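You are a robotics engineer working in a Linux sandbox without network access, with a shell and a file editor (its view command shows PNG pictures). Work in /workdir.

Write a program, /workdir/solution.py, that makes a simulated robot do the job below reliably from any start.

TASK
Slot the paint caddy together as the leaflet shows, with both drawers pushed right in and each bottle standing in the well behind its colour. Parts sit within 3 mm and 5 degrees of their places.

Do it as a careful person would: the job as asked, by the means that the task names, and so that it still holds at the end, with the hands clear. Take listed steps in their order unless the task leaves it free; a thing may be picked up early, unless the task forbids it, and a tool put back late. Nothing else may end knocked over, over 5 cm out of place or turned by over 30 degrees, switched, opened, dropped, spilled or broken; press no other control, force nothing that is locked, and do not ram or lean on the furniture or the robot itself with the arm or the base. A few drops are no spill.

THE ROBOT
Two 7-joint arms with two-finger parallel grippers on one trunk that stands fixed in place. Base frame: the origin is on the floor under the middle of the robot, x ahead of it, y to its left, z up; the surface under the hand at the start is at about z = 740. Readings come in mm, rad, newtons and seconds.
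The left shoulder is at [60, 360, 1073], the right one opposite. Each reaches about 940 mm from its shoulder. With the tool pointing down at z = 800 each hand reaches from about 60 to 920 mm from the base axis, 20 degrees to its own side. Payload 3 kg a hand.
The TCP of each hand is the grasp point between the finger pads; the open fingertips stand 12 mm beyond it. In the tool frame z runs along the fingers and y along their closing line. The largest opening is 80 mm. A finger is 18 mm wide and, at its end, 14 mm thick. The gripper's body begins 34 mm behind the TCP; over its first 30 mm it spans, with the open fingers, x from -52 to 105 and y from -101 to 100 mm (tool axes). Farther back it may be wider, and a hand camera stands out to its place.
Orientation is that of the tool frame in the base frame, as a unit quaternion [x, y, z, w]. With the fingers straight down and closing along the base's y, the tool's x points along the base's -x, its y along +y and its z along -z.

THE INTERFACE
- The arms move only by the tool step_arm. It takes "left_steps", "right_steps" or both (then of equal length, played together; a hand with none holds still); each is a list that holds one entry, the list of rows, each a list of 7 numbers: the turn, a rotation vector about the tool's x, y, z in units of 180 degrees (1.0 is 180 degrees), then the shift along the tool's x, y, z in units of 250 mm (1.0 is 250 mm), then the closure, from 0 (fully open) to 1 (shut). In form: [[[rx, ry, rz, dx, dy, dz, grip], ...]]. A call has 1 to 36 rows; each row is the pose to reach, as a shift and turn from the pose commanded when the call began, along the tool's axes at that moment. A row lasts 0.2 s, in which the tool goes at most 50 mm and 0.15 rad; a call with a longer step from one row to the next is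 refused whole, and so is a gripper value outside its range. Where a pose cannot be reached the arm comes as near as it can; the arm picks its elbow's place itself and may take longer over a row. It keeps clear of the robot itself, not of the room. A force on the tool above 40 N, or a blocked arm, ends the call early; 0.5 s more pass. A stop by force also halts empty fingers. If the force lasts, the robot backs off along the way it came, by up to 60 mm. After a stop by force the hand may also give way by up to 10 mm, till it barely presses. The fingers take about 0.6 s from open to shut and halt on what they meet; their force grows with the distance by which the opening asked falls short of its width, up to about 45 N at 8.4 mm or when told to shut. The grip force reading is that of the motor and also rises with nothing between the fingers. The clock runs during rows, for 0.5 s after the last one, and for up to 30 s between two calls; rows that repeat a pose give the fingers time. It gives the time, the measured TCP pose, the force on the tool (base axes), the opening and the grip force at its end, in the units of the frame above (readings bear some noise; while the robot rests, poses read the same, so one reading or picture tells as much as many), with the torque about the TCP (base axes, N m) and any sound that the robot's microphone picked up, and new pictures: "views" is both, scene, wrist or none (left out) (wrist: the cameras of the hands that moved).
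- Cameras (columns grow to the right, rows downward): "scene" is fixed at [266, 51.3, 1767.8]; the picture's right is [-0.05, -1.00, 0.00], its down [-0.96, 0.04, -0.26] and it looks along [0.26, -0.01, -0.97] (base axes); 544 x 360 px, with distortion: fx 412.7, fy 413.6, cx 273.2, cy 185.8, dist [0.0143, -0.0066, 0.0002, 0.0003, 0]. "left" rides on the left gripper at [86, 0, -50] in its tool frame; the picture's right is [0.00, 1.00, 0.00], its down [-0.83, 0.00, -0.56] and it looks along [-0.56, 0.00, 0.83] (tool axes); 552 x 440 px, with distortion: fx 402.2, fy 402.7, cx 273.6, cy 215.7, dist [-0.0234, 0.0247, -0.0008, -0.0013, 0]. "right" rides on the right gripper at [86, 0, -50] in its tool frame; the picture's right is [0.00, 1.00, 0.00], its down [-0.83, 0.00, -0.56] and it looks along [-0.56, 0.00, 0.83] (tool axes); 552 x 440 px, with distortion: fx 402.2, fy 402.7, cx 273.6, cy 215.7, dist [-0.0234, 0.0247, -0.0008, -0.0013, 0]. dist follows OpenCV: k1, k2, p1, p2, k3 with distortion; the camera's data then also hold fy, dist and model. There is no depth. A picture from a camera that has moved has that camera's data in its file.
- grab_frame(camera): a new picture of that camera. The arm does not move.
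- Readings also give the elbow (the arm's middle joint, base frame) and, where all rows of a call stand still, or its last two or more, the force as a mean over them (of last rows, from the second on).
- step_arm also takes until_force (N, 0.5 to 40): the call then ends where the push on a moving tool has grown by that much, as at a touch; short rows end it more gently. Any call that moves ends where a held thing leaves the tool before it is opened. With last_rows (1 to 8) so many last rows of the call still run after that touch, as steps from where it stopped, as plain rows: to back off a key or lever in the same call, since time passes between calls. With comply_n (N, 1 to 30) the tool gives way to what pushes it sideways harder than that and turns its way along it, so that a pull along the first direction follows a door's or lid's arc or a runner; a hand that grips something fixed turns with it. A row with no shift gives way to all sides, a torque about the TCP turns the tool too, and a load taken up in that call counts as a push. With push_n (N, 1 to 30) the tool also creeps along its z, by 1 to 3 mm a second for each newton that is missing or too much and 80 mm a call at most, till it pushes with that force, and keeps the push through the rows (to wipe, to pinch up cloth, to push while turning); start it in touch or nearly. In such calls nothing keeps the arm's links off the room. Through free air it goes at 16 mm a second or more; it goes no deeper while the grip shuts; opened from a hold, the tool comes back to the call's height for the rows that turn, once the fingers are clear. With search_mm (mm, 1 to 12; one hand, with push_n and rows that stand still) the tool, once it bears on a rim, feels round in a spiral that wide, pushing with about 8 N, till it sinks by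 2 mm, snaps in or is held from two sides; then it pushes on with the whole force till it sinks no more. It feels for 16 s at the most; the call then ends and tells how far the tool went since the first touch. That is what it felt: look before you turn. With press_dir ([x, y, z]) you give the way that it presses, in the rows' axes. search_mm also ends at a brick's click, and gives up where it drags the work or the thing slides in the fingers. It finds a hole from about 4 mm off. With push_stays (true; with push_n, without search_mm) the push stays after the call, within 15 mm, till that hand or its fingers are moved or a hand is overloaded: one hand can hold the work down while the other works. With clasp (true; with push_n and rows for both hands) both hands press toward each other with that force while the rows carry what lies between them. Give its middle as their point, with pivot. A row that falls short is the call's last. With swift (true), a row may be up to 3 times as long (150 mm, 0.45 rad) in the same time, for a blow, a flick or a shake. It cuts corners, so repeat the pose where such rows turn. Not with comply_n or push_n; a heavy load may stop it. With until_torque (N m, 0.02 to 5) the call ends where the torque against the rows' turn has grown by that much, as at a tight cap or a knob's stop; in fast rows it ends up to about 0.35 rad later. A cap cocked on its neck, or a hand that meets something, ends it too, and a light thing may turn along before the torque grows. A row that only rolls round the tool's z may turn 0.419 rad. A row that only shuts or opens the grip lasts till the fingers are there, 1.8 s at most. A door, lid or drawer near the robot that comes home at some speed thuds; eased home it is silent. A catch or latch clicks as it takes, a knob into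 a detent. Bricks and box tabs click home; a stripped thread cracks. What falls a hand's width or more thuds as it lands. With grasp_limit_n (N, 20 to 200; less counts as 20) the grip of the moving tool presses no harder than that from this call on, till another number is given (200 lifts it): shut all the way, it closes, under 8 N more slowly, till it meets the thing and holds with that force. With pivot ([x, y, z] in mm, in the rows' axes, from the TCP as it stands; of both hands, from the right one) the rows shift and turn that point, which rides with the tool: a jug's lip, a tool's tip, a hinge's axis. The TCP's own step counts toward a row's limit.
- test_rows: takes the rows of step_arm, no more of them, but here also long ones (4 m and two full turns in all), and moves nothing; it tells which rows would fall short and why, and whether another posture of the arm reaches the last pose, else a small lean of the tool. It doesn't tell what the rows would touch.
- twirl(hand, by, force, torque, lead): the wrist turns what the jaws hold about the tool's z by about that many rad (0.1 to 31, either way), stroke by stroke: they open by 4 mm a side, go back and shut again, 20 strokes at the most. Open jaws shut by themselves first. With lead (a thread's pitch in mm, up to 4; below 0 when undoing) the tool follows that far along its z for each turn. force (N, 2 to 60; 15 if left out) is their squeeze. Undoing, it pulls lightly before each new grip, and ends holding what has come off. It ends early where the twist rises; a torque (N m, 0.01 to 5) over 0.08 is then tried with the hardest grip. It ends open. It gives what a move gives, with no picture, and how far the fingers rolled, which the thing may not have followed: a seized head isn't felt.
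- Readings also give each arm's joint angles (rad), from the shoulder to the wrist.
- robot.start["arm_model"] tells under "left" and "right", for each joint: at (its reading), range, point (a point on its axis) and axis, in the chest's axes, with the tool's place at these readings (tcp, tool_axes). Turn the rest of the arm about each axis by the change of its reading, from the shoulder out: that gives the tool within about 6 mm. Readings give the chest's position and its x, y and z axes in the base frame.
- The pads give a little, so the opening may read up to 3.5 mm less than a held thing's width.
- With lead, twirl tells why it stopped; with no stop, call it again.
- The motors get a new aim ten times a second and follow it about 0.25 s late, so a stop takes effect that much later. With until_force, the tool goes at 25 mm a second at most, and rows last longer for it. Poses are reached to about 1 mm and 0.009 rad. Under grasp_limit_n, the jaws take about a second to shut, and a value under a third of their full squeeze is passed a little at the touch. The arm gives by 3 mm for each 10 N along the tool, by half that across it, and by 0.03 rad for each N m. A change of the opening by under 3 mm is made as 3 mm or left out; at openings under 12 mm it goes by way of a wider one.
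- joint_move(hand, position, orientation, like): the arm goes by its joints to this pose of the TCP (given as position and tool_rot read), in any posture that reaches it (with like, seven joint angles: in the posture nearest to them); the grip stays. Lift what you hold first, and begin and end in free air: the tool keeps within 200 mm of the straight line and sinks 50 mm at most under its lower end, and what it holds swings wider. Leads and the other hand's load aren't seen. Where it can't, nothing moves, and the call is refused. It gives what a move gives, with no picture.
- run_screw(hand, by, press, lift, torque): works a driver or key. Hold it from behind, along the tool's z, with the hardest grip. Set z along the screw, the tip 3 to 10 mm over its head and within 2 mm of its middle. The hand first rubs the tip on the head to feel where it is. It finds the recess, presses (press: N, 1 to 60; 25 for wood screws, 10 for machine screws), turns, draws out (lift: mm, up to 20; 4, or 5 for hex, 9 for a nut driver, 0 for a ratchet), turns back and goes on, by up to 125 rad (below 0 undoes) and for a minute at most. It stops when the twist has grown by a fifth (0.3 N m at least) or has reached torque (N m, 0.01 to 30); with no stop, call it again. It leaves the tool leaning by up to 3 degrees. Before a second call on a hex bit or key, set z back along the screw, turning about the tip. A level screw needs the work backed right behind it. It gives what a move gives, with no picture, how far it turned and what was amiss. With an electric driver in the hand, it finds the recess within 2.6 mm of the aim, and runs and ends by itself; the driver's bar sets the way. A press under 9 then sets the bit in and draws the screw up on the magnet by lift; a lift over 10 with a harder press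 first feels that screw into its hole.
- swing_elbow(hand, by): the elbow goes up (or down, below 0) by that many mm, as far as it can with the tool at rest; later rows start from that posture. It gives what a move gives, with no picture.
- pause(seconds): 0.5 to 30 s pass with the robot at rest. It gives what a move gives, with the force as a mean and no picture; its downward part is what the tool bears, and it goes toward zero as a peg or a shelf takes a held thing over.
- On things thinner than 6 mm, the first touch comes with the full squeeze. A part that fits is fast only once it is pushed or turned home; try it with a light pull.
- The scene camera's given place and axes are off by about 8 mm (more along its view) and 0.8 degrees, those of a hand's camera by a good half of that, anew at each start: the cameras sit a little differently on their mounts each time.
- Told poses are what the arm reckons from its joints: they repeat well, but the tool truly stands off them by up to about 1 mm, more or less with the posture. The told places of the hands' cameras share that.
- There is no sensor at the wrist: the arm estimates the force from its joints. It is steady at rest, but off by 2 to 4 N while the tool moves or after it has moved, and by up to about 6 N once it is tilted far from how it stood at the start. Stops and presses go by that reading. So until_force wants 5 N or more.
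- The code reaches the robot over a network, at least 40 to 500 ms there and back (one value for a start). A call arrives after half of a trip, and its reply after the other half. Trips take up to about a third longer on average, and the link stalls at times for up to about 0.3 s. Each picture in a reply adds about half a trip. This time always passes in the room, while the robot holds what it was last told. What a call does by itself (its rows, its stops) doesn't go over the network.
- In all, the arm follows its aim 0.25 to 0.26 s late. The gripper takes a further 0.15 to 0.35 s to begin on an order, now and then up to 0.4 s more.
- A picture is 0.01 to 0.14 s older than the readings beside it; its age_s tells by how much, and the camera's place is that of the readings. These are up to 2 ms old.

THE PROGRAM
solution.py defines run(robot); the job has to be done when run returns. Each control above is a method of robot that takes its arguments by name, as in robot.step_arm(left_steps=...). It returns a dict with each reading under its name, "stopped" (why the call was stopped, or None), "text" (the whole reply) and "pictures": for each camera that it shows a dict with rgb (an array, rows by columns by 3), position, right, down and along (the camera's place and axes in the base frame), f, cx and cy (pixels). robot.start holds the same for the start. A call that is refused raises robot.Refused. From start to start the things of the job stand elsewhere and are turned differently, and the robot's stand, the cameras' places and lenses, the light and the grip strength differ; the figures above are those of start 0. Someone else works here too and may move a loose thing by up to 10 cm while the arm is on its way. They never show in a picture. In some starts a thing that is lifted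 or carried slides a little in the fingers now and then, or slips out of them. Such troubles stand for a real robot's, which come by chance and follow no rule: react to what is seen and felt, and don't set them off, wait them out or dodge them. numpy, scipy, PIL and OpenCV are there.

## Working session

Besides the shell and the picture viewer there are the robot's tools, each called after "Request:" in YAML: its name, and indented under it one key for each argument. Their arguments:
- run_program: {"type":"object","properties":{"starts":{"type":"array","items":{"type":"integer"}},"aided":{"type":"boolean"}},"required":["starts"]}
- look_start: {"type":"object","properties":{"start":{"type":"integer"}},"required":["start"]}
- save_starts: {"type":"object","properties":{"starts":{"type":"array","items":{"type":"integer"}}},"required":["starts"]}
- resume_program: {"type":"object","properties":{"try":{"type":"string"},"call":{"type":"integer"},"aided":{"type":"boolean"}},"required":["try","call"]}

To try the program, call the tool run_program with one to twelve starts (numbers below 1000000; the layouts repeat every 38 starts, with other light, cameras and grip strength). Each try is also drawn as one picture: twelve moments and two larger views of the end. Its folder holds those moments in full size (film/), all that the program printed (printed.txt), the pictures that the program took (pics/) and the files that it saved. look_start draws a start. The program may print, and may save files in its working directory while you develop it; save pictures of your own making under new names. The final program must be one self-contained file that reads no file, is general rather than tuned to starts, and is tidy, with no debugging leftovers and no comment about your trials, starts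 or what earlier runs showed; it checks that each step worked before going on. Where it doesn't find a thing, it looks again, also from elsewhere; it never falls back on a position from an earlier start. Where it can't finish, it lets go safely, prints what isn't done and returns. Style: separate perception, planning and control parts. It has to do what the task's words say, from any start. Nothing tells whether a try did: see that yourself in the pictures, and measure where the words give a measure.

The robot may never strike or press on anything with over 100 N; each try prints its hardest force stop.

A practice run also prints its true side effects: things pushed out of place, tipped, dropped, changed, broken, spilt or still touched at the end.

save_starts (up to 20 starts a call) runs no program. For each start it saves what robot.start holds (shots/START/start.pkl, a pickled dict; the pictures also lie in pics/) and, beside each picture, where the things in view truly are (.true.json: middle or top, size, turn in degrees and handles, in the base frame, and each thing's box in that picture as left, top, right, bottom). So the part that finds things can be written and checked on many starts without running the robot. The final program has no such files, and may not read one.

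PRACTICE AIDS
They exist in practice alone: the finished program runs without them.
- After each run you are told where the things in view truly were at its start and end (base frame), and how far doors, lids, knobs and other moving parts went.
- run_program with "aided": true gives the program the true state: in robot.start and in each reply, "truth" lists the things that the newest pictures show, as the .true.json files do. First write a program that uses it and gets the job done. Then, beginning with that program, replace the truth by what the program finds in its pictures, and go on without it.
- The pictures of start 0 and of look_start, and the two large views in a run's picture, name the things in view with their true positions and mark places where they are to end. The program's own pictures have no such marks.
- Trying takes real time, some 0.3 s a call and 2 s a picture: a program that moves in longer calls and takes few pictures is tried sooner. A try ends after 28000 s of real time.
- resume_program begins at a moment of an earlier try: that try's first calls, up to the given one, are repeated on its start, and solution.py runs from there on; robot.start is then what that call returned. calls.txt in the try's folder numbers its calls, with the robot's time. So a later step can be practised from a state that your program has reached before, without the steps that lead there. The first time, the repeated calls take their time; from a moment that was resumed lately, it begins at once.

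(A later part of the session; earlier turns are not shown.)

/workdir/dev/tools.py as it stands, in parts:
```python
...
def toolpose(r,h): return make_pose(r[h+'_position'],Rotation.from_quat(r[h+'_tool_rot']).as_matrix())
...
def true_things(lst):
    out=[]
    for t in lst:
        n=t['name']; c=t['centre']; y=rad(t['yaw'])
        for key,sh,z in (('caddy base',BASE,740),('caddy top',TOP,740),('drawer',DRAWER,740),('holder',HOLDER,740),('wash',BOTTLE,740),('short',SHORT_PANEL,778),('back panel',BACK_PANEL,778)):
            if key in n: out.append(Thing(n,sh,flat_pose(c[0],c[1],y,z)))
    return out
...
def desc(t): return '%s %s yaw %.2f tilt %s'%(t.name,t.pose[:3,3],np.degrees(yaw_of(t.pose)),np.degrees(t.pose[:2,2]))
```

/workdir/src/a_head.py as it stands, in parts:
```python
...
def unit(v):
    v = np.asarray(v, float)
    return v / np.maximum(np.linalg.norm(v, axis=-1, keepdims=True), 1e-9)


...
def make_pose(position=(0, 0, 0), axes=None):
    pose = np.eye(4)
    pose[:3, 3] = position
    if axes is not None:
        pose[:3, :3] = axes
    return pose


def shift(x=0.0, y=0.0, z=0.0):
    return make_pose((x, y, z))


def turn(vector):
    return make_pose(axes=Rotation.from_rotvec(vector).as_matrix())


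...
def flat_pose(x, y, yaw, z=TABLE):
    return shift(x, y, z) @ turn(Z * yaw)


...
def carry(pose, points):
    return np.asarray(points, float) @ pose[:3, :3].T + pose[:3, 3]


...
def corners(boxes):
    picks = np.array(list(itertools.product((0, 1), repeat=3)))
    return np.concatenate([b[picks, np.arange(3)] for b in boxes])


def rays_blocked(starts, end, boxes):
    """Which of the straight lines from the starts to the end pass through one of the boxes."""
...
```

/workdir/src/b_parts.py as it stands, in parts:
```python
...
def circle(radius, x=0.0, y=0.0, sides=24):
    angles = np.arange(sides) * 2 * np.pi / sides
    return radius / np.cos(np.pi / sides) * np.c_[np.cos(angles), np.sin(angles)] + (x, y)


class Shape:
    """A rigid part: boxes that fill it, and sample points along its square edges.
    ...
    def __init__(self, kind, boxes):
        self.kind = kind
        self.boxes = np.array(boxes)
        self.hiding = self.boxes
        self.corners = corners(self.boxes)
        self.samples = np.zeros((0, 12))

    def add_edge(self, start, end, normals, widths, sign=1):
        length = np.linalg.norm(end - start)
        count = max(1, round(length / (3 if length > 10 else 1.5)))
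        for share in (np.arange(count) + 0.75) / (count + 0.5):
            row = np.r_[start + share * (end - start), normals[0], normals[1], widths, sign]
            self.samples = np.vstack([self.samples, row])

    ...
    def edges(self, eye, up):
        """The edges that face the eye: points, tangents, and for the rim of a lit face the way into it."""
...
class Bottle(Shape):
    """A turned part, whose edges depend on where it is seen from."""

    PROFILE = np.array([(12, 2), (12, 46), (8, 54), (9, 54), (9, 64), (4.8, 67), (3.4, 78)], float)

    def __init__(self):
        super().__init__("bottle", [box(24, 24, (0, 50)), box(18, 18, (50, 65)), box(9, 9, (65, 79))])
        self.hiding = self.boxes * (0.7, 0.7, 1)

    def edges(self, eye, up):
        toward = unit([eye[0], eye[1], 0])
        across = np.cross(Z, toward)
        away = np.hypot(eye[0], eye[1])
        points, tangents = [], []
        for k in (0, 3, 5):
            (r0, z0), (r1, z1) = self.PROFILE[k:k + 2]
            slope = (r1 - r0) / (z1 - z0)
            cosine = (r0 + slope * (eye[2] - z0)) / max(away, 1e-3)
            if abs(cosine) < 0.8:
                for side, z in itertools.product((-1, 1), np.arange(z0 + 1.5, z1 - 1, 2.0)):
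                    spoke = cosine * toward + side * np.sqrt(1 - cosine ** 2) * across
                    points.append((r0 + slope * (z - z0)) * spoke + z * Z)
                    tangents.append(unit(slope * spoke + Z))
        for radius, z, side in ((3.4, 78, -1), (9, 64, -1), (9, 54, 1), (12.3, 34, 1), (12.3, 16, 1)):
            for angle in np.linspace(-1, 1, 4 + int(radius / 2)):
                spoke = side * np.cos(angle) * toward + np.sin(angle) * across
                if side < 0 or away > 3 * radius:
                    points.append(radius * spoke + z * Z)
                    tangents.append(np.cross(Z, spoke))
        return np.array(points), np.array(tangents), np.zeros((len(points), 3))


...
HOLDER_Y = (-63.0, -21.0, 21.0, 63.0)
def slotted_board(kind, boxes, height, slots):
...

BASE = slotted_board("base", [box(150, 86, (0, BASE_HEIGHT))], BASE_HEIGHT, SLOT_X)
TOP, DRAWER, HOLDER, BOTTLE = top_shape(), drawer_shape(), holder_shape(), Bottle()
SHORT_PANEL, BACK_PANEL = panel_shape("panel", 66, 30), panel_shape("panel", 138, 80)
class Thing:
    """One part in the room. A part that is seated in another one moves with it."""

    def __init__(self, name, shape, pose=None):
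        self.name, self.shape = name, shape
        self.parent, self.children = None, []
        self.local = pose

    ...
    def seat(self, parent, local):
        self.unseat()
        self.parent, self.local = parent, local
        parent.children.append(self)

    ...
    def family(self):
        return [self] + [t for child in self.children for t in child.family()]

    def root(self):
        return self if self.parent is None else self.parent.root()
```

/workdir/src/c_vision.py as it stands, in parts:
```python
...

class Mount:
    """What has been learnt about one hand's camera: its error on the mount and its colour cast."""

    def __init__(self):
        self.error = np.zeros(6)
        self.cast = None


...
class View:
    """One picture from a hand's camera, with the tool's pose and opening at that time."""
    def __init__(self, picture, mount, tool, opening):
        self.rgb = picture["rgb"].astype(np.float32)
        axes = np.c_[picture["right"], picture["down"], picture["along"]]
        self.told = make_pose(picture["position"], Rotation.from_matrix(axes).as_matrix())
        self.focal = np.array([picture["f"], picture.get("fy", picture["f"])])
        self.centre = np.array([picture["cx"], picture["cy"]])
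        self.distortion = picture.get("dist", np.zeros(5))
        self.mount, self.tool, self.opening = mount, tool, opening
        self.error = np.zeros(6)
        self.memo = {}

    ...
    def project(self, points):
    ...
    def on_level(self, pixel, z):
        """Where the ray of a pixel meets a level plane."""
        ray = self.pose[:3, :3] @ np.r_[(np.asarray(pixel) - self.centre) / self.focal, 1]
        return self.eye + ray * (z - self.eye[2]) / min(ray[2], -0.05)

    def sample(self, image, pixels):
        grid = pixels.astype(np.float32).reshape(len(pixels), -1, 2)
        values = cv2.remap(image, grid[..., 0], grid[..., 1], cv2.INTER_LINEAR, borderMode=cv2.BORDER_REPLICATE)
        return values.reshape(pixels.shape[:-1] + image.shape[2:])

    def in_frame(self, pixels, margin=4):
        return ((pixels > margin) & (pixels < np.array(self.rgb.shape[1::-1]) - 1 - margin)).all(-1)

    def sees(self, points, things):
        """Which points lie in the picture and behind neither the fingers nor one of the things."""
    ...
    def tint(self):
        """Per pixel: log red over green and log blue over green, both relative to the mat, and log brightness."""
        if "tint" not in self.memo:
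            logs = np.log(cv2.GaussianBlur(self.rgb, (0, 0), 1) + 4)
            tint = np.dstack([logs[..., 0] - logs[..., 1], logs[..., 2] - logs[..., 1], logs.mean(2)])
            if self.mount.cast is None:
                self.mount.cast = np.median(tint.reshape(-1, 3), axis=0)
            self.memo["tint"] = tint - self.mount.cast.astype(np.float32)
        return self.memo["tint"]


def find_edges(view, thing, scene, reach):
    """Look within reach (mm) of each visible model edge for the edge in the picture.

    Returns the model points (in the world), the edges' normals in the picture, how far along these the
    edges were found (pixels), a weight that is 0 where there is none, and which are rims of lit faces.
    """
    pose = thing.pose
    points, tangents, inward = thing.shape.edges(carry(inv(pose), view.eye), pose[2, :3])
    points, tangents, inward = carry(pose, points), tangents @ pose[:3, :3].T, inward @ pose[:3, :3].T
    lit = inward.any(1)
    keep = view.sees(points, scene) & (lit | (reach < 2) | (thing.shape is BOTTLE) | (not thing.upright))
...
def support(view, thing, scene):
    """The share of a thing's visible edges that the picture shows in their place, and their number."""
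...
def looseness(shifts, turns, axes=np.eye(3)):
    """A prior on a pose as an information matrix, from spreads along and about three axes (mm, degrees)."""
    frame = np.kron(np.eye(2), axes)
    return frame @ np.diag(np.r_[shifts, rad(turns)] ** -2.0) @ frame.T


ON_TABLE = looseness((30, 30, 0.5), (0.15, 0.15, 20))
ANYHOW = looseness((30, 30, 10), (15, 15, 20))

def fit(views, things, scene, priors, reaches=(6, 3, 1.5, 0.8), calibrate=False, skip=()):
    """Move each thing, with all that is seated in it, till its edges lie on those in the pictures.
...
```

View /workdir/tmp/a.png

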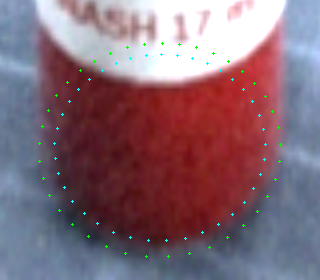

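```bash
cd /workdir; python3 - <<'E'
p='/workdir/src/b_parts.py'; s=open(p).read()
s=s.replace("(12.3, 34, 1), (12.3, 16, 1)","(12.3, 35, 1), (12.3, 16, 1)").replace("[(12, 2), (12, 46),","[(12, 3), (12, 46),").replace("(4.8, 67), (3.4, 78)]","(5, 67), (3.5, 78)]").replace("(3.4, 78, -1)","(3.5, 78, -1)")
s=s.replace("56.8","56.4").replace("28.4","28.2").replace("(65, 79)","(65, 78)")
s=s.replace('''BASE = slotted_board(''','''def leaflet_shape():
    """The card of the leaflet: z runs up it from its lower edge, and it is read from -y."""
    shape = Shape("leaflet", [box(420, (0, 20), (0, 300))])
    shape.add_edge(np.array([-210.0, 0, 0]), np.array([210.0, 0, 0]), (-Y, -Z), (300, 1))
    for side in (-1, 1):
        shape.add_edge(np.array([210.0 * side, 0, 0]), np.array([210.0 * side, 0, 90]), (-Y, side * X), (300, 1))
    return shape


LEAFLET, LEAFLET_LEAN = leaflet_shape(), rad(27)
BASE = slotted_board(''')
open(p,'w').write(s)
p='/workdir/src/c_vision.py'; s=open(p).read()
s=s.replace('''        self.told = make_pose(picture["position"], Rotation.from_matrix(axes).as_matrix())
''','''        self.told = make_pose(carry(tool, CAMERA_PLACE), Rotation.from_matrix(axes).as_matrix())
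''').replace('''class Mount:''','''CAMERA_PLACE = (86, 0, -50)


class Mount:''')
s=s.replace('''                self.mount.cast = np.median(tint.reshape(-1, 3), axis=0)
''','''                values = tint[::4, ::4].reshape(-1, 3)
                for spread in (9, 0.12, 0.06):
                    middle = np.median(values, axis=0)
                    values = values[np.abs(values - middle)[:, :2].max(1) < spread]
                self.mount.cast = np.median(values, axis=0)
''')
s=s.replace('''

def find_edges(''','''
    def mask(self, colour):
        """Which pixels have the named colour, as zeros and ones."""
        if colour not in self.memo:
            red, blue, light = np.moveaxis(self.tint, 2, 0)
            tests = {"red": lambda: (red > 0.65) & (blue > -0.55),
                     "green": lambda: (red < -0.25) & (blue < -0.25),
                     "blue": lambda: (blue > 0.3) & (red < -0.1),
                     "white": lambda: (light > 0.2) & (red - blue < 0.36) & (red - blue > 0.08) | (light > 0.75) & (
                         np.abs(red - blue) < 0.3),
                     "pale": lambda: (red - blue > 0.2) | (light > 0.55),
                     "mat": lambda: (np.abs(red) < 0.09) & (np.abs(blue) < 0.11) & (np.abs(red - blue) < 0.13) & (
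                         light < 0.6)}
            self.memo[colour] = tests[colour]().astype(np.float32)
        return self.memo[colour]


def find_edges(''')
open(p,'w').write(s)
E
cat > src/d_detect.py <<'E'
COLOURS = ("red", "green", "blue")
SEARCH_CELL = 1.5
SEARCH_DIRECTIONS = 16


def rim_maps(view, low, shape, z):
    """For each direction, how much each cell of a level plane looks like the rim of a lit, pale face."""
    key = (tuple(low), shape, z)
    if key not in view.memo:
        rows, columns = np.mgrid[:shape[0], :shape[1]] * SEARCH_CELL
        pixels = view.project(np.dstack([low[0] + rows, low[1] + columns, np.full(shape, z)]))
        blur = 0.4 * SEARCH_CELL * view.focal[0] / max(view.eye[2] - z, 60)
        image = np.log(view.sample(cv2.GaussianBlur(view.rgb[..., 0], (0, 0), blur), pixels) + 8)
        pale = cv2.dilate(view.sample(view.mask("pale"), pixels), np.ones((3, 3))) * view.in_frame(pixels)
        slope = np.dstack([cv2.Sobel(image, cv2.CV_32F, *order) for order in ((0, 1), (1, 0))]) / 8
        strength = np.clip(np.linalg.norm(slope, axis=2) / 0.08, 0, 1) * pale
        angles = np.arange(SEARCH_DIRECTIONS) * 2 * np.pi / SEARCH_DIRECTIONS
        agree = np.maximum(unit(slope) @ np.array([np.cos(angles), np.sin(angles)]), 0) ** 4
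        view.memo[key] = [np.ascontiguousarray(cv2.dilate(np.float32(strength * agree[..., k]), np.ones((3, 3)))[::2, ::2])
                          for k in range(SEARCH_DIRECTIONS)]
    return view.memo[key]


def rim_template(thing, rest):
    """Points on the rims that a thing and its seated parts show from above, and the way into each face."""
    eye = 1e6 * Z
    members = [(member.shape, rest @ inv(thing.pose) @ member.pose) for member in thing.family()]
    rims = []
    for shape, pose in members:
        points, _, inward = shape.edges(carry(inv(pose), eye), pose[2, :3])
        rims.append(np.c_[carry(pose, points), inward @ pose[:3, :3].T][inward.any(1)])
    rims = np.vstack(rims)
    for shape, pose in members:
        above = carry(inv(pose), rims[:, :3] + 0.3 * rims[:, 3:] + 0.1 * Z)
        rims = rims[~rays_blocked(above, carry(inv(pose), eye), shape.hiding)]
    return rims[np.linspace(0, len(rims) - 1, min(len(rims), 90)).astype(int)]


def propose_by_rims(view, thing, rest, centre, span, count=4):
    """Likely poses of a thing that rests as told within span of the centre, the best first."""
    rims = rim_template(thing, rest)
    radius = np.linalg.norm(rims[:, :2], axis=1).max()
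    step, border = 2 * SEARCH_CELL, 42
    size = 2 * int(span / step) + 1
    low = np.round(centre[:2]) - (size // 2 + border) * step
    maps = [rim_maps(view, low, (2 * (size + 2 * border),) * 2, round(z)) for z in rims[:, 2]]
    best, best_yaw = np.zeros((2, size, size), np.float32)
    for yaw in np.linspace(0, 2 * np.pi, int(1.3 * radius) + 10, endpoint=False):
        spin = turn(Z * yaw)
        cells = np.round(carry(spin, rims[:, :3])[:, :2] / step).astype(int) + border
        directions = np.round((np.arctan2(rims[:, 4], rims[:, 3]) + yaw) * SEARCH_DIRECTIONS / (2 * np.pi)).astype(int)
        total = np.zeros((size, size), np.float32)
        for level, (row, column), direction in zip(maps, cells, directions):
            total += level[direction % SEARCH_DIRECTIONS][row:row + size, column:column + size]
        best_yaw[total > best] = yaw
        best = np.maximum(best, total)
    peaks = np.argwhere((best == ndimage.maximum_filter(best, 9)) & (best > 0.4 * len(rims)))
    peaks = sorted(peaks, key=lambda cell: -best[tuple(cell)])[:count]
    return [flat_pose(*(low + (cell + border) * step), best_yaw[tuple(cell)] + flip, 0) @ rest
            for cell in peaks for flip in (0, np.pi)[:1 if thing.shape.kind == "panel" else 2]]


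def bottle_match(view, colour, pose, offsets):
    """How well the picture's colours fit a bottle at this pose, shifted by each of the offsets."""
    eye = carry(inv(pose), view.eye)
    toward = unit(eye * (1, 1, 0))
    across = np.cross(Z, toward)
    own, white = view.mask(colour), view.mask("white")
    bands = [(own, ((12, 6, 0), (12, 12, 0), (12, 38, 0), (12, 43, 0), (10.5, 49, 0.5))),
             (white, ((9, 57, 0), (9, 61, 0), (7, 65.5, 1.3), (4.3, 72, 0.1), (1.5, 78, 9))),
             (np.maximum(own, white), ((12, 20, 0), (12, 30, 0)))]
    scores = []
    for image, rings in bands:
        spokes = [np.cos(a) * toward + np.sin(a) * across for a in (-0.8, 0, 0.8)]
        points = np.array([r * spoke + z * Z for r, z, _ in rings for spoke in spokes])
        normals = unit([spoke + slope * Z for _, _, slope in rings for spoke in spokes])
        weights = np.maximum((normals * unit(eye - points)).sum(1), 0.01)
        pixels = view.project(carry(pose, points) + offsets[:, None])
        scores.append((view.sample(image, pixels) * view.in_frame(pixels, 0)) @ weights / weights.sum())
    beside = np.array([side * 16 * across + z * Z for side in (-1, 1) for z in (6, 25, 42)])
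    outside = 1 - view.sample(own, view.project(carry(pose, beside) + offsets[:, None])).mean(1)
    return np.sqrt(scores[0] * scores[1]) * (0.7 + 0.3 * scores[2]) * outside


def propose_bottles(view, thing, rest, centre, span, count=3):
    """Likely poses of a bottle that rests as told, from the patches of its colour."""
    _, _, stats, middles = cv2.connectedComponentsWithStats(view.mask(thing.colour).astype(np.uint8))
    grid = np.array([(x, y, 0) for x in range(-36, 37, 3) for y in range(-36, 37, 3)], float)
    middle = carry(rest, 30 * Z)
    found = []
    for pixel in middles[1:][stats[1:, cv2.CC_STAT_AREA] > 20]:
        spot = view.on_level(pixel, middle[2])
        if np.abs(spot - centre)[:2].max() < span + 30:
            for yaw in np.arange(0, 2 * np.pi, 0.2) if rest[2, 2] < 0.9 else (0,):
                pose = flat_pose(*spot[:2], yaw, 0) @ shift(*-middle[:2]) @ rest
                scores = bottle_match(view, thing.colour, pose, grid)
                found.append((scores.max(), shift(*grid[scores > scores.max() - 0.01].mean(0)) @ pose))
    return [pose for score, pose in sorted(found, key=lambda f: -f[0])[:count] if score > 0.5]


def patch(view, image, thing, points, scene):
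    """The mean of a picture at those of a thing's points that are in sight, or None."""
    points = carry(thing.pose, points)
    seen = view.sees(points, scene)
    return view.sample(image, view.project(points[seen])[None])[0].mean(0) if seen.sum() >= 2 else None


def dot_colours(view, top, scene):
    """The colour of the dot before each well, or None where it is hidden or is none of the three."""
    colours = []
    for x in WELL_X:
        points = np.c_[circle(2.5, x, DOT_Y, 6), np.full(6, PLATE)]
        red, blue, _ = tint if (tint := patch(view, view.tint, top, points, scene)) is not None else (0.2, -0.2, 0)
        colours.append("red" if red > 0.5 else "blue" if blue > 0.05 and red < 0 else "green" if red < -0.08 else None)
    return colours


def looks_right(view, thing, scene):
    """Colour tests that tell a part from those with a like outline, and its front from its back."""
    def tint(points):
        return patch(view, view.tint, thing, np.array(points, float), scene)

    kind = thing.shape.kind
    if kind == "bottle":
        return bottle_match(view, thing.colour, thing.pose, np.zeros((1, 3)))[0] > 0.6
    if kind == "drawer" and thing.upright:
        front, back = (tint([(x, y, 42) for x in (-24, -20, -16, 16, 20, 24)]) for y in (-31.5, 31.5))
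        return front is not None and back is not None and (back - front) @ (1, -1, 0) > 0.04
    if kind == "base" and not thing.children:
        slot, board = (tint([(x, y, BASE_HEIGHT) for y in (-12, -4, 4)]) for x in (0, 12))
        return slot is not None and board is not None and board[2] - slot[2] > 0.3
    return True


def family_support(view, thing, scene):
    shares, counts = np.array([support(view, member, scene) for member in thing.family()]).T
    return shares @ counts / max(counts.sum(), 1), counts.sum()


def overlaps(thing, others):
    """Whether a thing is where another one is already known to be."""
    for other in others:
        near = carry(inv(other.pose) @ thing.pose, thing.shape.boxes[0].mean(0))
        low, high = other.shape.corners.min(0), other.shape.corners.max(0)
        if other.root() is not thing and ((near > low - 1) & (near < high + 1)).all():
            return True
    return False


def detect(view, thing, rests, others, centre, span):
    """Search a view for a thing in any of the ways it can rest. It gets the pose found, or keeps its own."""
    before, scene = thing.pose, others + thing.family()
    propose = propose_bottles if thing.shape is BOTTLE else propose_by_rims
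    best = (0.0, before)
    for rest in rests:
        for pose in propose(view, thing, rest, centre, span):
            thing.pose = pose
            fit([view], [thing], scene, [ON_TABLE if view.mount.error.any() else ROUGHLY_ON_TABLE], (4, 2.5, 1.5, 0.8))
            share, count = family_support(view, thing, scene)
            enough = count >= (20 if thing.shape is BOTTLE else 0.6 * len(rim_template(thing, rest)))
            if enough and share > best[0] and not overlaps(thing, others) and looks_right(view, thing, scene):
                best = (share, thing.pose)
        if best[0] > 0.85:
            break
    found = best[0] > (0.5 if thing.shape is BOTTLE else 0.7)
    thing.pose = best[1] if found else before
    return found


def leaflet_pose(x, y, yaw):
    return flat_pose(x, y, yaw) @ turn(-X * LEAFLET_LEAN)


def detect_leaflet(views, leaflet):
    """Find the lower edge of the leaflet: the long straight border where the mat gives way to white card."""
    xs, ys = np.arange(600, 1150, 3.0), np.arange(-420, 421, 3.0)
    ground = np.dstack([*np.meshgrid(xs, ys, indexing="ij"), np.full((len(xs), len(ys)), TABLE)])
    border = np.zeros(ground.shape[:2], np.float32)
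    for view in views:
        before, behind = view.project(ground - 4 * X), view.project(ground + 4 * X)
        edge = view.sample(view.mask("mat"), before) * view.sample(view.mask("white"), behind)
        border = np.maximum(border, edge * view.in_frame(behind))
    best = (0.0, None)
    for slope in np.linspace(-0.2, 0.2, 41):
        sheared = np.array([np.roll(border[:, k], -round(slope * y / 3)) for k, y in enumerate(ys)]).T
        scores = ndimage.uniform_filter(sheared, (2, 140), mode="constant")
        row, column = np.unravel_index(scores.argmax(), scores.shape)
        if scores[row, column] > best[0]:
            best = (scores[row, column], leaflet_pose(xs[row] + slope * ys[column], ys[column], -np.pi / 2 - slope))
    if best[0] > 0.35:
        leaflet.pose = best[1]
    return best[0] > 0.35


E
python3 - <<'E'
p='/workdir/src/c_vision.py'; s=open(p).read()
s=s.replace("ANYHOW =","ROUGHLY_ON_TABLE = looseness((30, 30, 5), (0.7, 0.7, 20))\nANYHOW =")
open(p,'w').write(s)
p='/workdir/src/b_parts.py'; s=open(p).read()
s=s.replace('''    def __init__(self, name, shape, pose=None):
        self.name, self.shape = name, shape
''','''    def __init__(self, name, shape, pose=np.eye(4), colour=None):
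        self.name, self.shape, self.colour = name, shape, colour
''')
open(p,'w').write(s)
E
cat > tmp/t3.py <<'E'
exec(open('/workdir/dev/tools.py').read())
import collections
res=collections.defaultdict(list); t0=time.time()
for i in range(0,38):
    s=pickle.load(open(f'/workdir/shots/{i}/start.pkl','rb'))
    tt={}
    for c in ('scene','left','right'):
        for t in json.load(open(f'/workdir/shots/{i}/pics/000_{c}.true.json'))['things']: tt[t['name'],tuple(t['centre'])]=t
    T=true_things(tt.values()); vs=[]
    for h in ('left','right'):
        v=View(s['pictures'][h],Mount(),toolpose(s,h),80); vs.append(v)
        holder=Thing('holder',HOLDER)
        for y in HOLDER_Y: Thing('p',BACK_PANEL if y>60 else SHORT_PANEL).seat(holder,shift(0,y,38))
        found=[]
        for th in [holder,Thing('top',TOP),Thing('base',BASE),Thing('d',DRAWER),Thing('d',DRAWER)]+[Thing(c,BOTTLE,colour=c) for c in COLOURS]:
            ok=detect(v,th,[shift(z=TABLE)],[m for f in found for m in f.family()],v.on_level(v.centre,TABLE),300)
            cand=[t for t in T if t.shape is th.shape and (th.colour is None or th.colour in t.name)]
            if ok:
                found.append(th); t=min(cand,key=lambda t:gap(t.pose,th.pose)[0]); d,a=gap(t.pose,th.pose); t.hit=h
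                good=d<20 and (a<.06 or th.shape is BOTTLE); res[th.shape.kind].append(('ok' if good else 'WRONG'))
                if not good: print(i,h,'WRONG',desc(th),d,a,family_support(v,th,th.family()))
                if th.shape is TOP and good: res['dots'].append(str(dot_colours(v,th,[th])))
        for t in T:
            if t.shape.kind!='panel' and getattr(t,'hit',None)!=h and v.sees(carry(t.pose,t.shape.corners),[]).all():
                res[t.shape.kind].append('miss'); print(i,h,'miss',desc(t))
    lf=Thing('l',LEAFLET); ok=detect_leaflet(vs,lf); tl=[t for t in tt.values() if 'caddy leaflet' in t['name']]
    if tl or not ok: print(i,'leaflet',ok,desc(lf),tl and (tl[0]['centre'],tl[0]['yaw']))
for k,v in res.items(): print(k,collections.Counter(v))
print(time.time()-t0)
E
python3 tmp/t3.py
```

```text
7 leaflet True l [ 809.25 -135.    740.  ] yaw -92.86 tilt [25.98 -1.3 ] ([905.0, -70.0, 873.0], -93.0)
13 leaflet True l [ 831. -123.  740.] yaw -90.00 tilt [26.01  0.  ] ([924.0, 33.0, 873.0], -89.0)
19 leaflet True l [840.42 -21.   740.  ] yaw -88.85 tilt [26.01  0.52] ([929.0, -30.0, 873.0], -90.0)
22 leaflet True l [893.22 -78.   740.  ] yaw -90.57 tilt [26.01 -0.26] ([979.0, -80.0, 873.0], -90.0)
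24 leaflet True l [868.29 -57.   740.  ] yaw -91.72 tilt [26.   -0.78] ([953.0, -59.0, 873.0], -90.0)
29 leaflet True l [828.6 -30.  740. ] yaw -88.85 tilt [26.01  0.52] ([922.0, 52.0, 873.0], -89.0)
holder Counter({'ok': 38})
base Counter({'ok': 41})
bottle Counter({'ok': 104})
top Counter({'ok': 38})
dots Counter({"['red', 'green', 'blue']": 27, '[None, None, None]': 6, "['red', None, None]": 4, "['red', 'green', None]": 1})
drawer Counter({'ok': 62})
126.3888807296753
```

```bash
cd /workdir && ls -la . src dev tmp runs && wc -l src/*.py dev/*.py
```

```text
.:
total 40
drwxr-xr-x  9 agent agent 4096 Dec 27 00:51 .
drwxr-xr-x 22 root  root  4096 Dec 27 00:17 ..
drwxr-xr-x  2 agent agent 4096 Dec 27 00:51 dev
drwxr-xr-x  2 agent agent 4096 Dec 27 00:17 pics
drwxr-xr-x  7 agent agent 4096 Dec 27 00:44 runs
drwxr-xr-x 40 agent agent 4096 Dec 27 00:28 shots
-rw-r--r--  1 agent agent 3247 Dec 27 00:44 solution.py
drwxr-xr-x  2 agent agent 4096 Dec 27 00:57 src
drwxr-xr-x  3 agent agent 4096 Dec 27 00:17 start0
drwxr-xr-x  2 agent agent 4096 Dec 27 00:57 tmp

dev:
total 32
drwxr-xr-x 2 agent agent 4096 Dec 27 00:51 .
drwxr-xr-x 9 agent agent 4096 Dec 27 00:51 ..
-rw-r--r-- 1 agent agent 1229 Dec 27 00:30 e1.py
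-rw-r--r-- 1 agent agent 2467 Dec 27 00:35 e2.py
-rw-r--r-- 1 agent agent 1539 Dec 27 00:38 e3.py
-rw-r--r-- 1 agent agent 1089 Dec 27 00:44 e4.py
-rw-r--r-- 1 agent agent 2158 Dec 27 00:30 lib0.py
-rw-r--r-- 1 agent agent 1779 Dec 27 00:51 tools.py

runs:
total 28
drwxr-xr-x 7 agent agent 4096 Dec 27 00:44 .
drwxr-xr-x 9 agent agent 4096 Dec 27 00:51 ..
drwxr-xr-x 3 agent agent 4096 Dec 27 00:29 003_start1
drwxr-xr-x 4 agent agent 4096 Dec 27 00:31 004_start0
drwxr-xr-x 4 agent agent 4096 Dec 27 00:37 005_start0
drwxr-xr-x 4 agent agent 4096 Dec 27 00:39 006_start0
drwxr-xr-x 4 agent agent 4096 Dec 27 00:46 007_start0

src:
total 48
drwxr-xr-x 2 agent agent  4096 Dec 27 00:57 .
drwxr-xr-x 9 agent agent  4096 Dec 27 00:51 ..
-rw-r--r-- 1 agent agent  2679 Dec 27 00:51 a_head.py
-rw-r--r-- 1 agent agent  9047 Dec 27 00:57 b_parts.py
-rw-r--r-- 1 agent agent 11347 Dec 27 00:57 c_vision.py
-rw-r--r-- 1 agent agent 10548 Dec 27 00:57 d_detect.py

tmp:
total 18960
drwxr-xr-x 2 agent agent    4096 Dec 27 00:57 .
drwxr-xr-x 9 agent agent    4096 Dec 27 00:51 ..
-rw-r--r-- 1 agent agent  101150 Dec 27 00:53 a.png
-rw-r--r-- 1 agent agent  805691 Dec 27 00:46 b.png
-rw-r--r-- 1 agent agent 4637047 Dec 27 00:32 c.png
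-rw-r--r-- 1 agent agent    4875 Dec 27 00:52 cal0.pkl
-rw-r--r-- 1 agent agent    2398 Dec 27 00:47 col.py
-rw-r--r-- 1 agent agent 4698797 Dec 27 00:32 d.png
-rw-r--r-- 1 agent agent 4772272 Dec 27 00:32 e.png
-rw-r--r-- 1 agent agent     761 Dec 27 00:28 lay.py
-rw-r--r-- 1 agent agent 4341058 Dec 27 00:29 m0.png
-rw-r--r-- 1 agent agent    1908 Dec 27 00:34 rect.py
-rw-r--r-- 1 agent agent    1318 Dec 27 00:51 t1.py
-rw-r--r-- 1 agent agent    4343 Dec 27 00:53 t2.py
-rw-r--r-- 1 agent agent    1961 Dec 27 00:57 t3.py
   94 src/a_head.py
  202 src/b_parts.py
  216 src/c_vision.py
  194 src/d_detect.py
   28 dev/e1.py
   39 dev/e2.py
   26 dev/e3.py
   20 dev/e4.py
   40 dev/lib0.py
   30 dev/tools.py
  889 total
```

```bash
cd /workdir && cat src/a_head.py src/b_parts.py
```

```text
"""Assemble the paint caddy: panels, top, drawers and bottles, in the leaflet's order.

The file has five parts: geometry and part models, perception, planning, control and the job.
Lengths are in mm, angles in rad, and poses are 4 x 4 matrices in the robot's base frame.
"""
import itertools
from dataclasses import dataclass, field

import cv2
import numpy as np
from scipy import ndimage
from scipy.spatial.transform import Rotation

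# ======================================================================================
# Geometry
# ======================================================================================

TABLE = 740.0
X, Y, Z = np.eye(3)
rad = np.radians
inv = np.linalg.inv


def unit(v):
    v = np.asarray(v, float)
    return v / np.maximum(np.linalg.norm(v, axis=-1, keepdims=True), 1e-9)


def wrap(angle):
    return (angle + np.pi) % (2 * np.pi) - np.pi


def make_pose(position=(0, 0, 0), axes=None):
    pose = np.eye(4)
    pose[:3, 3] = position
    if axes is not None:
        pose[:3, :3] = axes
    return pose


def shift(x=0.0, y=0.0, z=0.0):
    return make_pose((x, y, z))


def turn(vector):
    return make_pose(axes=Rotation.from_rotvec(vector).as_matrix())


def twist(pose):
    """The rotation vector of a pose."""
    return Rotation.from_matrix(pose[:3, :3]).as_rotvec()


def nudge(six):
    """The pose for a shift (first three numbers) and a rotation vector (last three)."""
    return shift(*six[:3]) @ turn(six[3:])


def flat_pose(x, y, yaw, z=TABLE):
    return shift(x, y, z) @ turn(Z * yaw)


def yaw_of(pose):
    return np.arctan2(pose[1, 0], pose[0, 0])


def carry(pose, points):
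    return np.asarray(points, float) @ pose[:3, :3].T + pose[:3, 3]


def gap(a, b):
    """The distance and the angle between two poses."""
    return np.linalg.norm(a[:3, 3] - b[:3, 3]), np.linalg.norm(twist(inv(a) @ b))


def box(x, y, z):
    """A box as its lowest and highest corner; a single number is a size about zero."""
    return np.array([(-s / 2, s / 2) if np.isscalar(s) else sorted(s) for s in (x, y, z)], float).T


def corners(boxes):
    picks = np.array(list(itertools.product((0, 1), repeat=3)))
    return np.concatenate([b[picks, np.arange(3)] for b in boxes])


def rays_blocked(starts, end, boxes):
    """Which of the straight lines from the starts to the end pass through one of the boxes."""
    way = end - starts
    way = np.where(np.abs(way) < 1e-9, 1e-9, way)[:, None]
    a, b = ((boxes[:, k] + inset - starts[:, None]) / way for k, inset in ((0, 0.05), (1, -0.05)))
    enter, leave = np.minimum(a, b).max(2), np.maximum(a, b).min(2)
    return ((enter < leave) & (leave > 0) & (enter < 1)).any(1)


# ======================================================================================
# Part models
# ======================================================================================

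def rectangle(width, depth, x=0.0, y=0.0):
    return np.array([(-1, -1), (1, -1), (1, 1), (-1, 1)]) * (width / 2, depth / 2) + (x, y)


def circle(radius, x=0.0, y=0.0, sides=24):
    angles = np.arange(sides) * 2 * np.pi / sides
    return radius / np.cos(np.pi / sides) * np.c_[np.cos(angles), np.sin(angles)] + (x, y)


class Shape:
    """A rigid part: boxes that fill it, and sample points along its square edges.

    Each sample has the normals and widths of its two faces, and a sign: 1 on a ridge, -1 in a fold.
    """

    def __init__(self, kind, boxes):
        self.kind = kind
        self.boxes = np.array(boxes)
        self.hiding = self.boxes
        self.corners = corners(self.boxes)
        self.samples = np.zeros((0, 12))

    def add_edge(self, start, end, normals, widths, sign=1):
        length = np.linalg.norm(end - start)
        count = max(1, round(length / (3 if length > 10 else 1.5)))
        for share in (np.arange(count) + 0.75) / (count + 0.5):
            row = np.r_[start + share * (end - start), normals[0], normals[1], widths, sign]
            self.samples = np.vstack([self.samples, row])

    def add_rim(self, outline, level, wall, facing=1, sign=1, axes=np.eye(3)):
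        """Edges round a flat face; the outline runs anticlockwise round material, clockwise round a hole."""
        points = np.c_[outline, np.full(len(outline), level)] @ axes
        for start, end in zip(points, np.roll(points, -1, 0)):
            outward = unit(np.cross(end - start, np.cross(axes[0], axes[1])))
            self.add_edge(start, end, (facing * axes[2], outward), (20, wall), sign)

    def add_prism(self, outline, low, high, on_face=False, axes=np.eye(3)):
        """Edges of an extruded outline, which may stand on another face of the part."""
        self.add_rim(outline, high, high - low, axes=axes)
        self.add_rim(outline, low, high - low, *((1, -1) if on_face else (-1, 1)), axes=axes)
        points = np.c_[outline, np.zeros(len(outline))] @ axes
        normal = np.cross(axes[0], axes[1])
        for before, point, after in zip(np.roll(points, 1, 0), points, np.roll(points, -1, 0)):
            sides = np.array([point - before, after - point])
            self.add_edge(point + low * axes[2], point + high * axes[2], unit(np.cross(sides, normal)),
                          np.linalg.norm(sides, axis=1), np.sign(np.cross(*sides) @ normal))

    def edges(self, eye, up):
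        """The edges that face the eye: points, tangents, and for the rim of a lit face the way into it."""
        points, normals = self.samples[:, :3], self.samples[:, 3:9].reshape(-1, 2, 3)
        widths, ridge = self.samples[:, 9:11], self.samples[:, 11] > 0
        distance = np.linalg.norm(eye - points, axis=1, keepdims=True)
        facing = np.einsum("nkj,nj->nk", normals, (eye - points) / distance)
        tangents = np.cross(normals[:, 0], normals[:, 1])
        lit = (normals @ up > 0.7) & (facing > 0.1)
        inward = -self.samples[:, 11:] * (lit[:, :, None] * normals[:, ::-1]).sum(1)
        broad = (facing * widths / distance).max(1) > 0.016
        outline = ridge & ((facing > 0).sum(1) == 1) & (broad | (np.abs(tangents @ up) > 0.5))
        crease = ridge & (facing > 0.2).all(1)
        keep = lit.any(1) & (ridge | (facing > 0.1).all(1)) | outline | crease
        return points[keep], tangents[keep], inward[keep]


class Bottle(Shape):
    """A turned part, whose edges depend on where it is seen from."""

    PROFILE = np.array([(12, 3), (12, 46), (8, 54), (9, 54), (9, 64), (5, 67), (3.5, 78)], float)

    def __init__(self):
        super().__init__("bottle", [box(24, 24, (0, 50)), box(18, 18, (50, 65)), box(9, 9, (65, 78))])
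        self.hiding = self.boxes * (0.7, 0.7, 1)

    def edges(self, eye, up):
        toward = unit([eye[0], eye[1], 0])
        across = np.cross(Z, toward)
        away = np.hypot(eye[0], eye[1])
        points, tangents = [], []
        for k in (0, 3, 5):
            (r0, z0), (r1, z1) = self.PROFILE[k:k + 2]
            slope = (r1 - r0) / (z1 - z0)
            cosine = (r0 + slope * (eye[2] - z0)) / max(away, 1e-3)
            if abs(cosine) < 0.8:
                for side, z in itertools.product((-1, 1), np.arange(z0 + 1.5, z1 - 1, 2.0)):
                    spoke = cosine * toward + side * np.sqrt(1 - cosine ** 2) * across
                    points.append((r0 + slope * (z - z0)) * spoke + z * Z)
                    tangents.append(unit(slope * spoke + Z))
        for radius, z, side in ((3.5, 78, -1), (9, 64, -1), (9, 54, 1), (12.3, 35, 1), (12.3, 16, 1)):
            for angle in np.linspace(-1, 1, 4 + int(radius / 2)):
                spoke = side * np.cos(angle) * toward + np.sin(angle) * across
                if side < 0 or away > 3 * radius:
                    points.append(radius * spoke + z * Z)
                    tangents.append(np.cross(Z, spoke))
        return np.array(points), np.array(tangents), np.zeros((len(points), 3))


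BASE_HEIGHT, PANEL_HEIGHT, PLATE, BLOCK = 16.0, 44.0, 8.0, 22.0
SLOT_X, SLOT_Y, BACK_SLOT_Y = (-66.0, 0.0, 66.0), -4.0, 33.0
WELL_X, WELL_Y, DOT_Y = (-38.0, 0.0, 38.0), -4.0, -32.0
DRAWER_X, DRAWER_Y = (-33.0, 33.0), -3.0
HOLDER_Y = (-63.0, -21.0, 21.0, 63.0)


def slotted_board(kind, boxes, height, slots):
    shape = Shape(kind, boxes)
    shape.add_prism(rectangle(150, 86), 0, height)
    for x in slots:
        shape.add_rim(rectangle(6.5, 30.5, x, SLOT_Y)[::-1], height, 8)
    shape.add_rim(rectangle(80.5, 6.5, 0, BACK_SLOT_Y)[::-1], height, 8)
    return shape


def top_shape():
    block = box(114, (WELL_Y - 18, WELL_Y + 18), (PLATE, BLOCK))
    shape = slotted_board("top", [box(150, 86, (0, PLATE)), block], PLATE, SLOT_X[::2])
    shape.add_prism(rectangle(114, 36, 0, WELL_Y), PLATE, BLOCK, on_face=True)
    for x in WELL_X:
        shape.add_rim(circle(12.8, x, WELL_Y)[::-1], BLOCK, 15)
    return shape


def panel_shape(kind, length, tab):
    """A panel about its middle: x along it, y through it, z from tab to tab (their bevels left out)."""
    shape = Shape(kind, [box(length, 6, PANEL_HEIGHT), box(tab, 6, 56.4)])
    side = [(tab / 2, -28.2), (tab / 2, -22), (length / 2, -22), (length / 2, 22), (tab / 2, 22), (tab / 2, 28.2)]
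    shape.add_prism(np.vstack([side, -np.array(side)]), -3, 3, axes=np.array([X, Z, -Y]))
    return shape


def drawer_shape():
    """An open box; its white, notched front is toward -y."""
    walls = [box((26 * s, 29 * s), 66, (0, 42)) for s in (-1, 1)] + [box(58, (30, 33), (0, 42))]
    shape = Shape("drawer", walls + [box(58, (-33, -30), (0, 42)), box(58, 66, (0, 3))])
    shape.add_prism(rectangle(58, 66), 0, 42)
    shape.add_rim(rectangle(52, 60)[::-1], 42, 39)
    x, y, z = shape.samples[:, :3].T
    shape.samples = shape.samples[~((np.abs(x) < 13) & (y < -29) & (z > 41))]
    return shape


def holder_shape():
    shape = Shape("holder", [box(150, 160, (0, BASE_HEIGHT))])
    shape.add_prism(rectangle(150, 160), 0, BASE_HEIGHT)
    return shape


def leaflet_shape():
    """The card of the leaflet: z runs up it from its lower edge, and it is read from -y."""
    shape = Shape("leaflet", [box(420, (0, 20), (0, 300))])
    shape.add_edge(np.array([-210.0, 0, 0]), np.array([210.0, 0, 0]), (-Y, -Z), (300, 1))
    for side in (-1, 1):
        shape.add_edge(np.array([210.0 * side, 0, 0]), np.array([210.0 * side, 0, 90]), (-Y, side * X), (300, 1))
    return shape


LEAFLET, LEAFLET_LEAN = leaflet_shape(), rad(27)
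BASE = slotted_board("base", [box(150, 86, (0, BASE_HEIGHT))], BASE_HEIGHT, SLOT_X)
TOP, DRAWER, HOLDER, BOTTLE = top_shape(), drawer_shape(), holder_shape(), Bottle()
SHORT_PANEL, BACK_PANEL = panel_shape("panel", 66, 30), panel_shape("panel", 138, 80)


class Thing:
    """One part in the room. A part that is seated in another one moves with it."""

    def __init__(self, name, shape, pose=np.eye(4), colour=None):
        self.name, self.shape, self.colour = name, shape, colour
        self.parent, self.children = None, []
        self.local = pose

    @property
    def pose(self):
        return self.local if self.parent is None else self.parent.pose @ self.local

    @pose.setter
    def pose(self, pose):
        self.local = pose if self.parent is None else inv(self.parent.pose) @ pose

    @property
    def upright(self):
        return self.pose[2, 2] > 0.97

    def seat(self, parent, local):
        self.unseat()
        self.parent, self.local = parent, local
        parent.children.append(self)

    def unseat(self):
        if self.parent is not None:
            self.local = self.pose
            self.parent.children.remove(self)
            self.parent = None

    def family(self):
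        return [self] + [t for child in self.children for t in child.family()]

    def root(self):
        return self if self.parent is None else self.parent.root()
```

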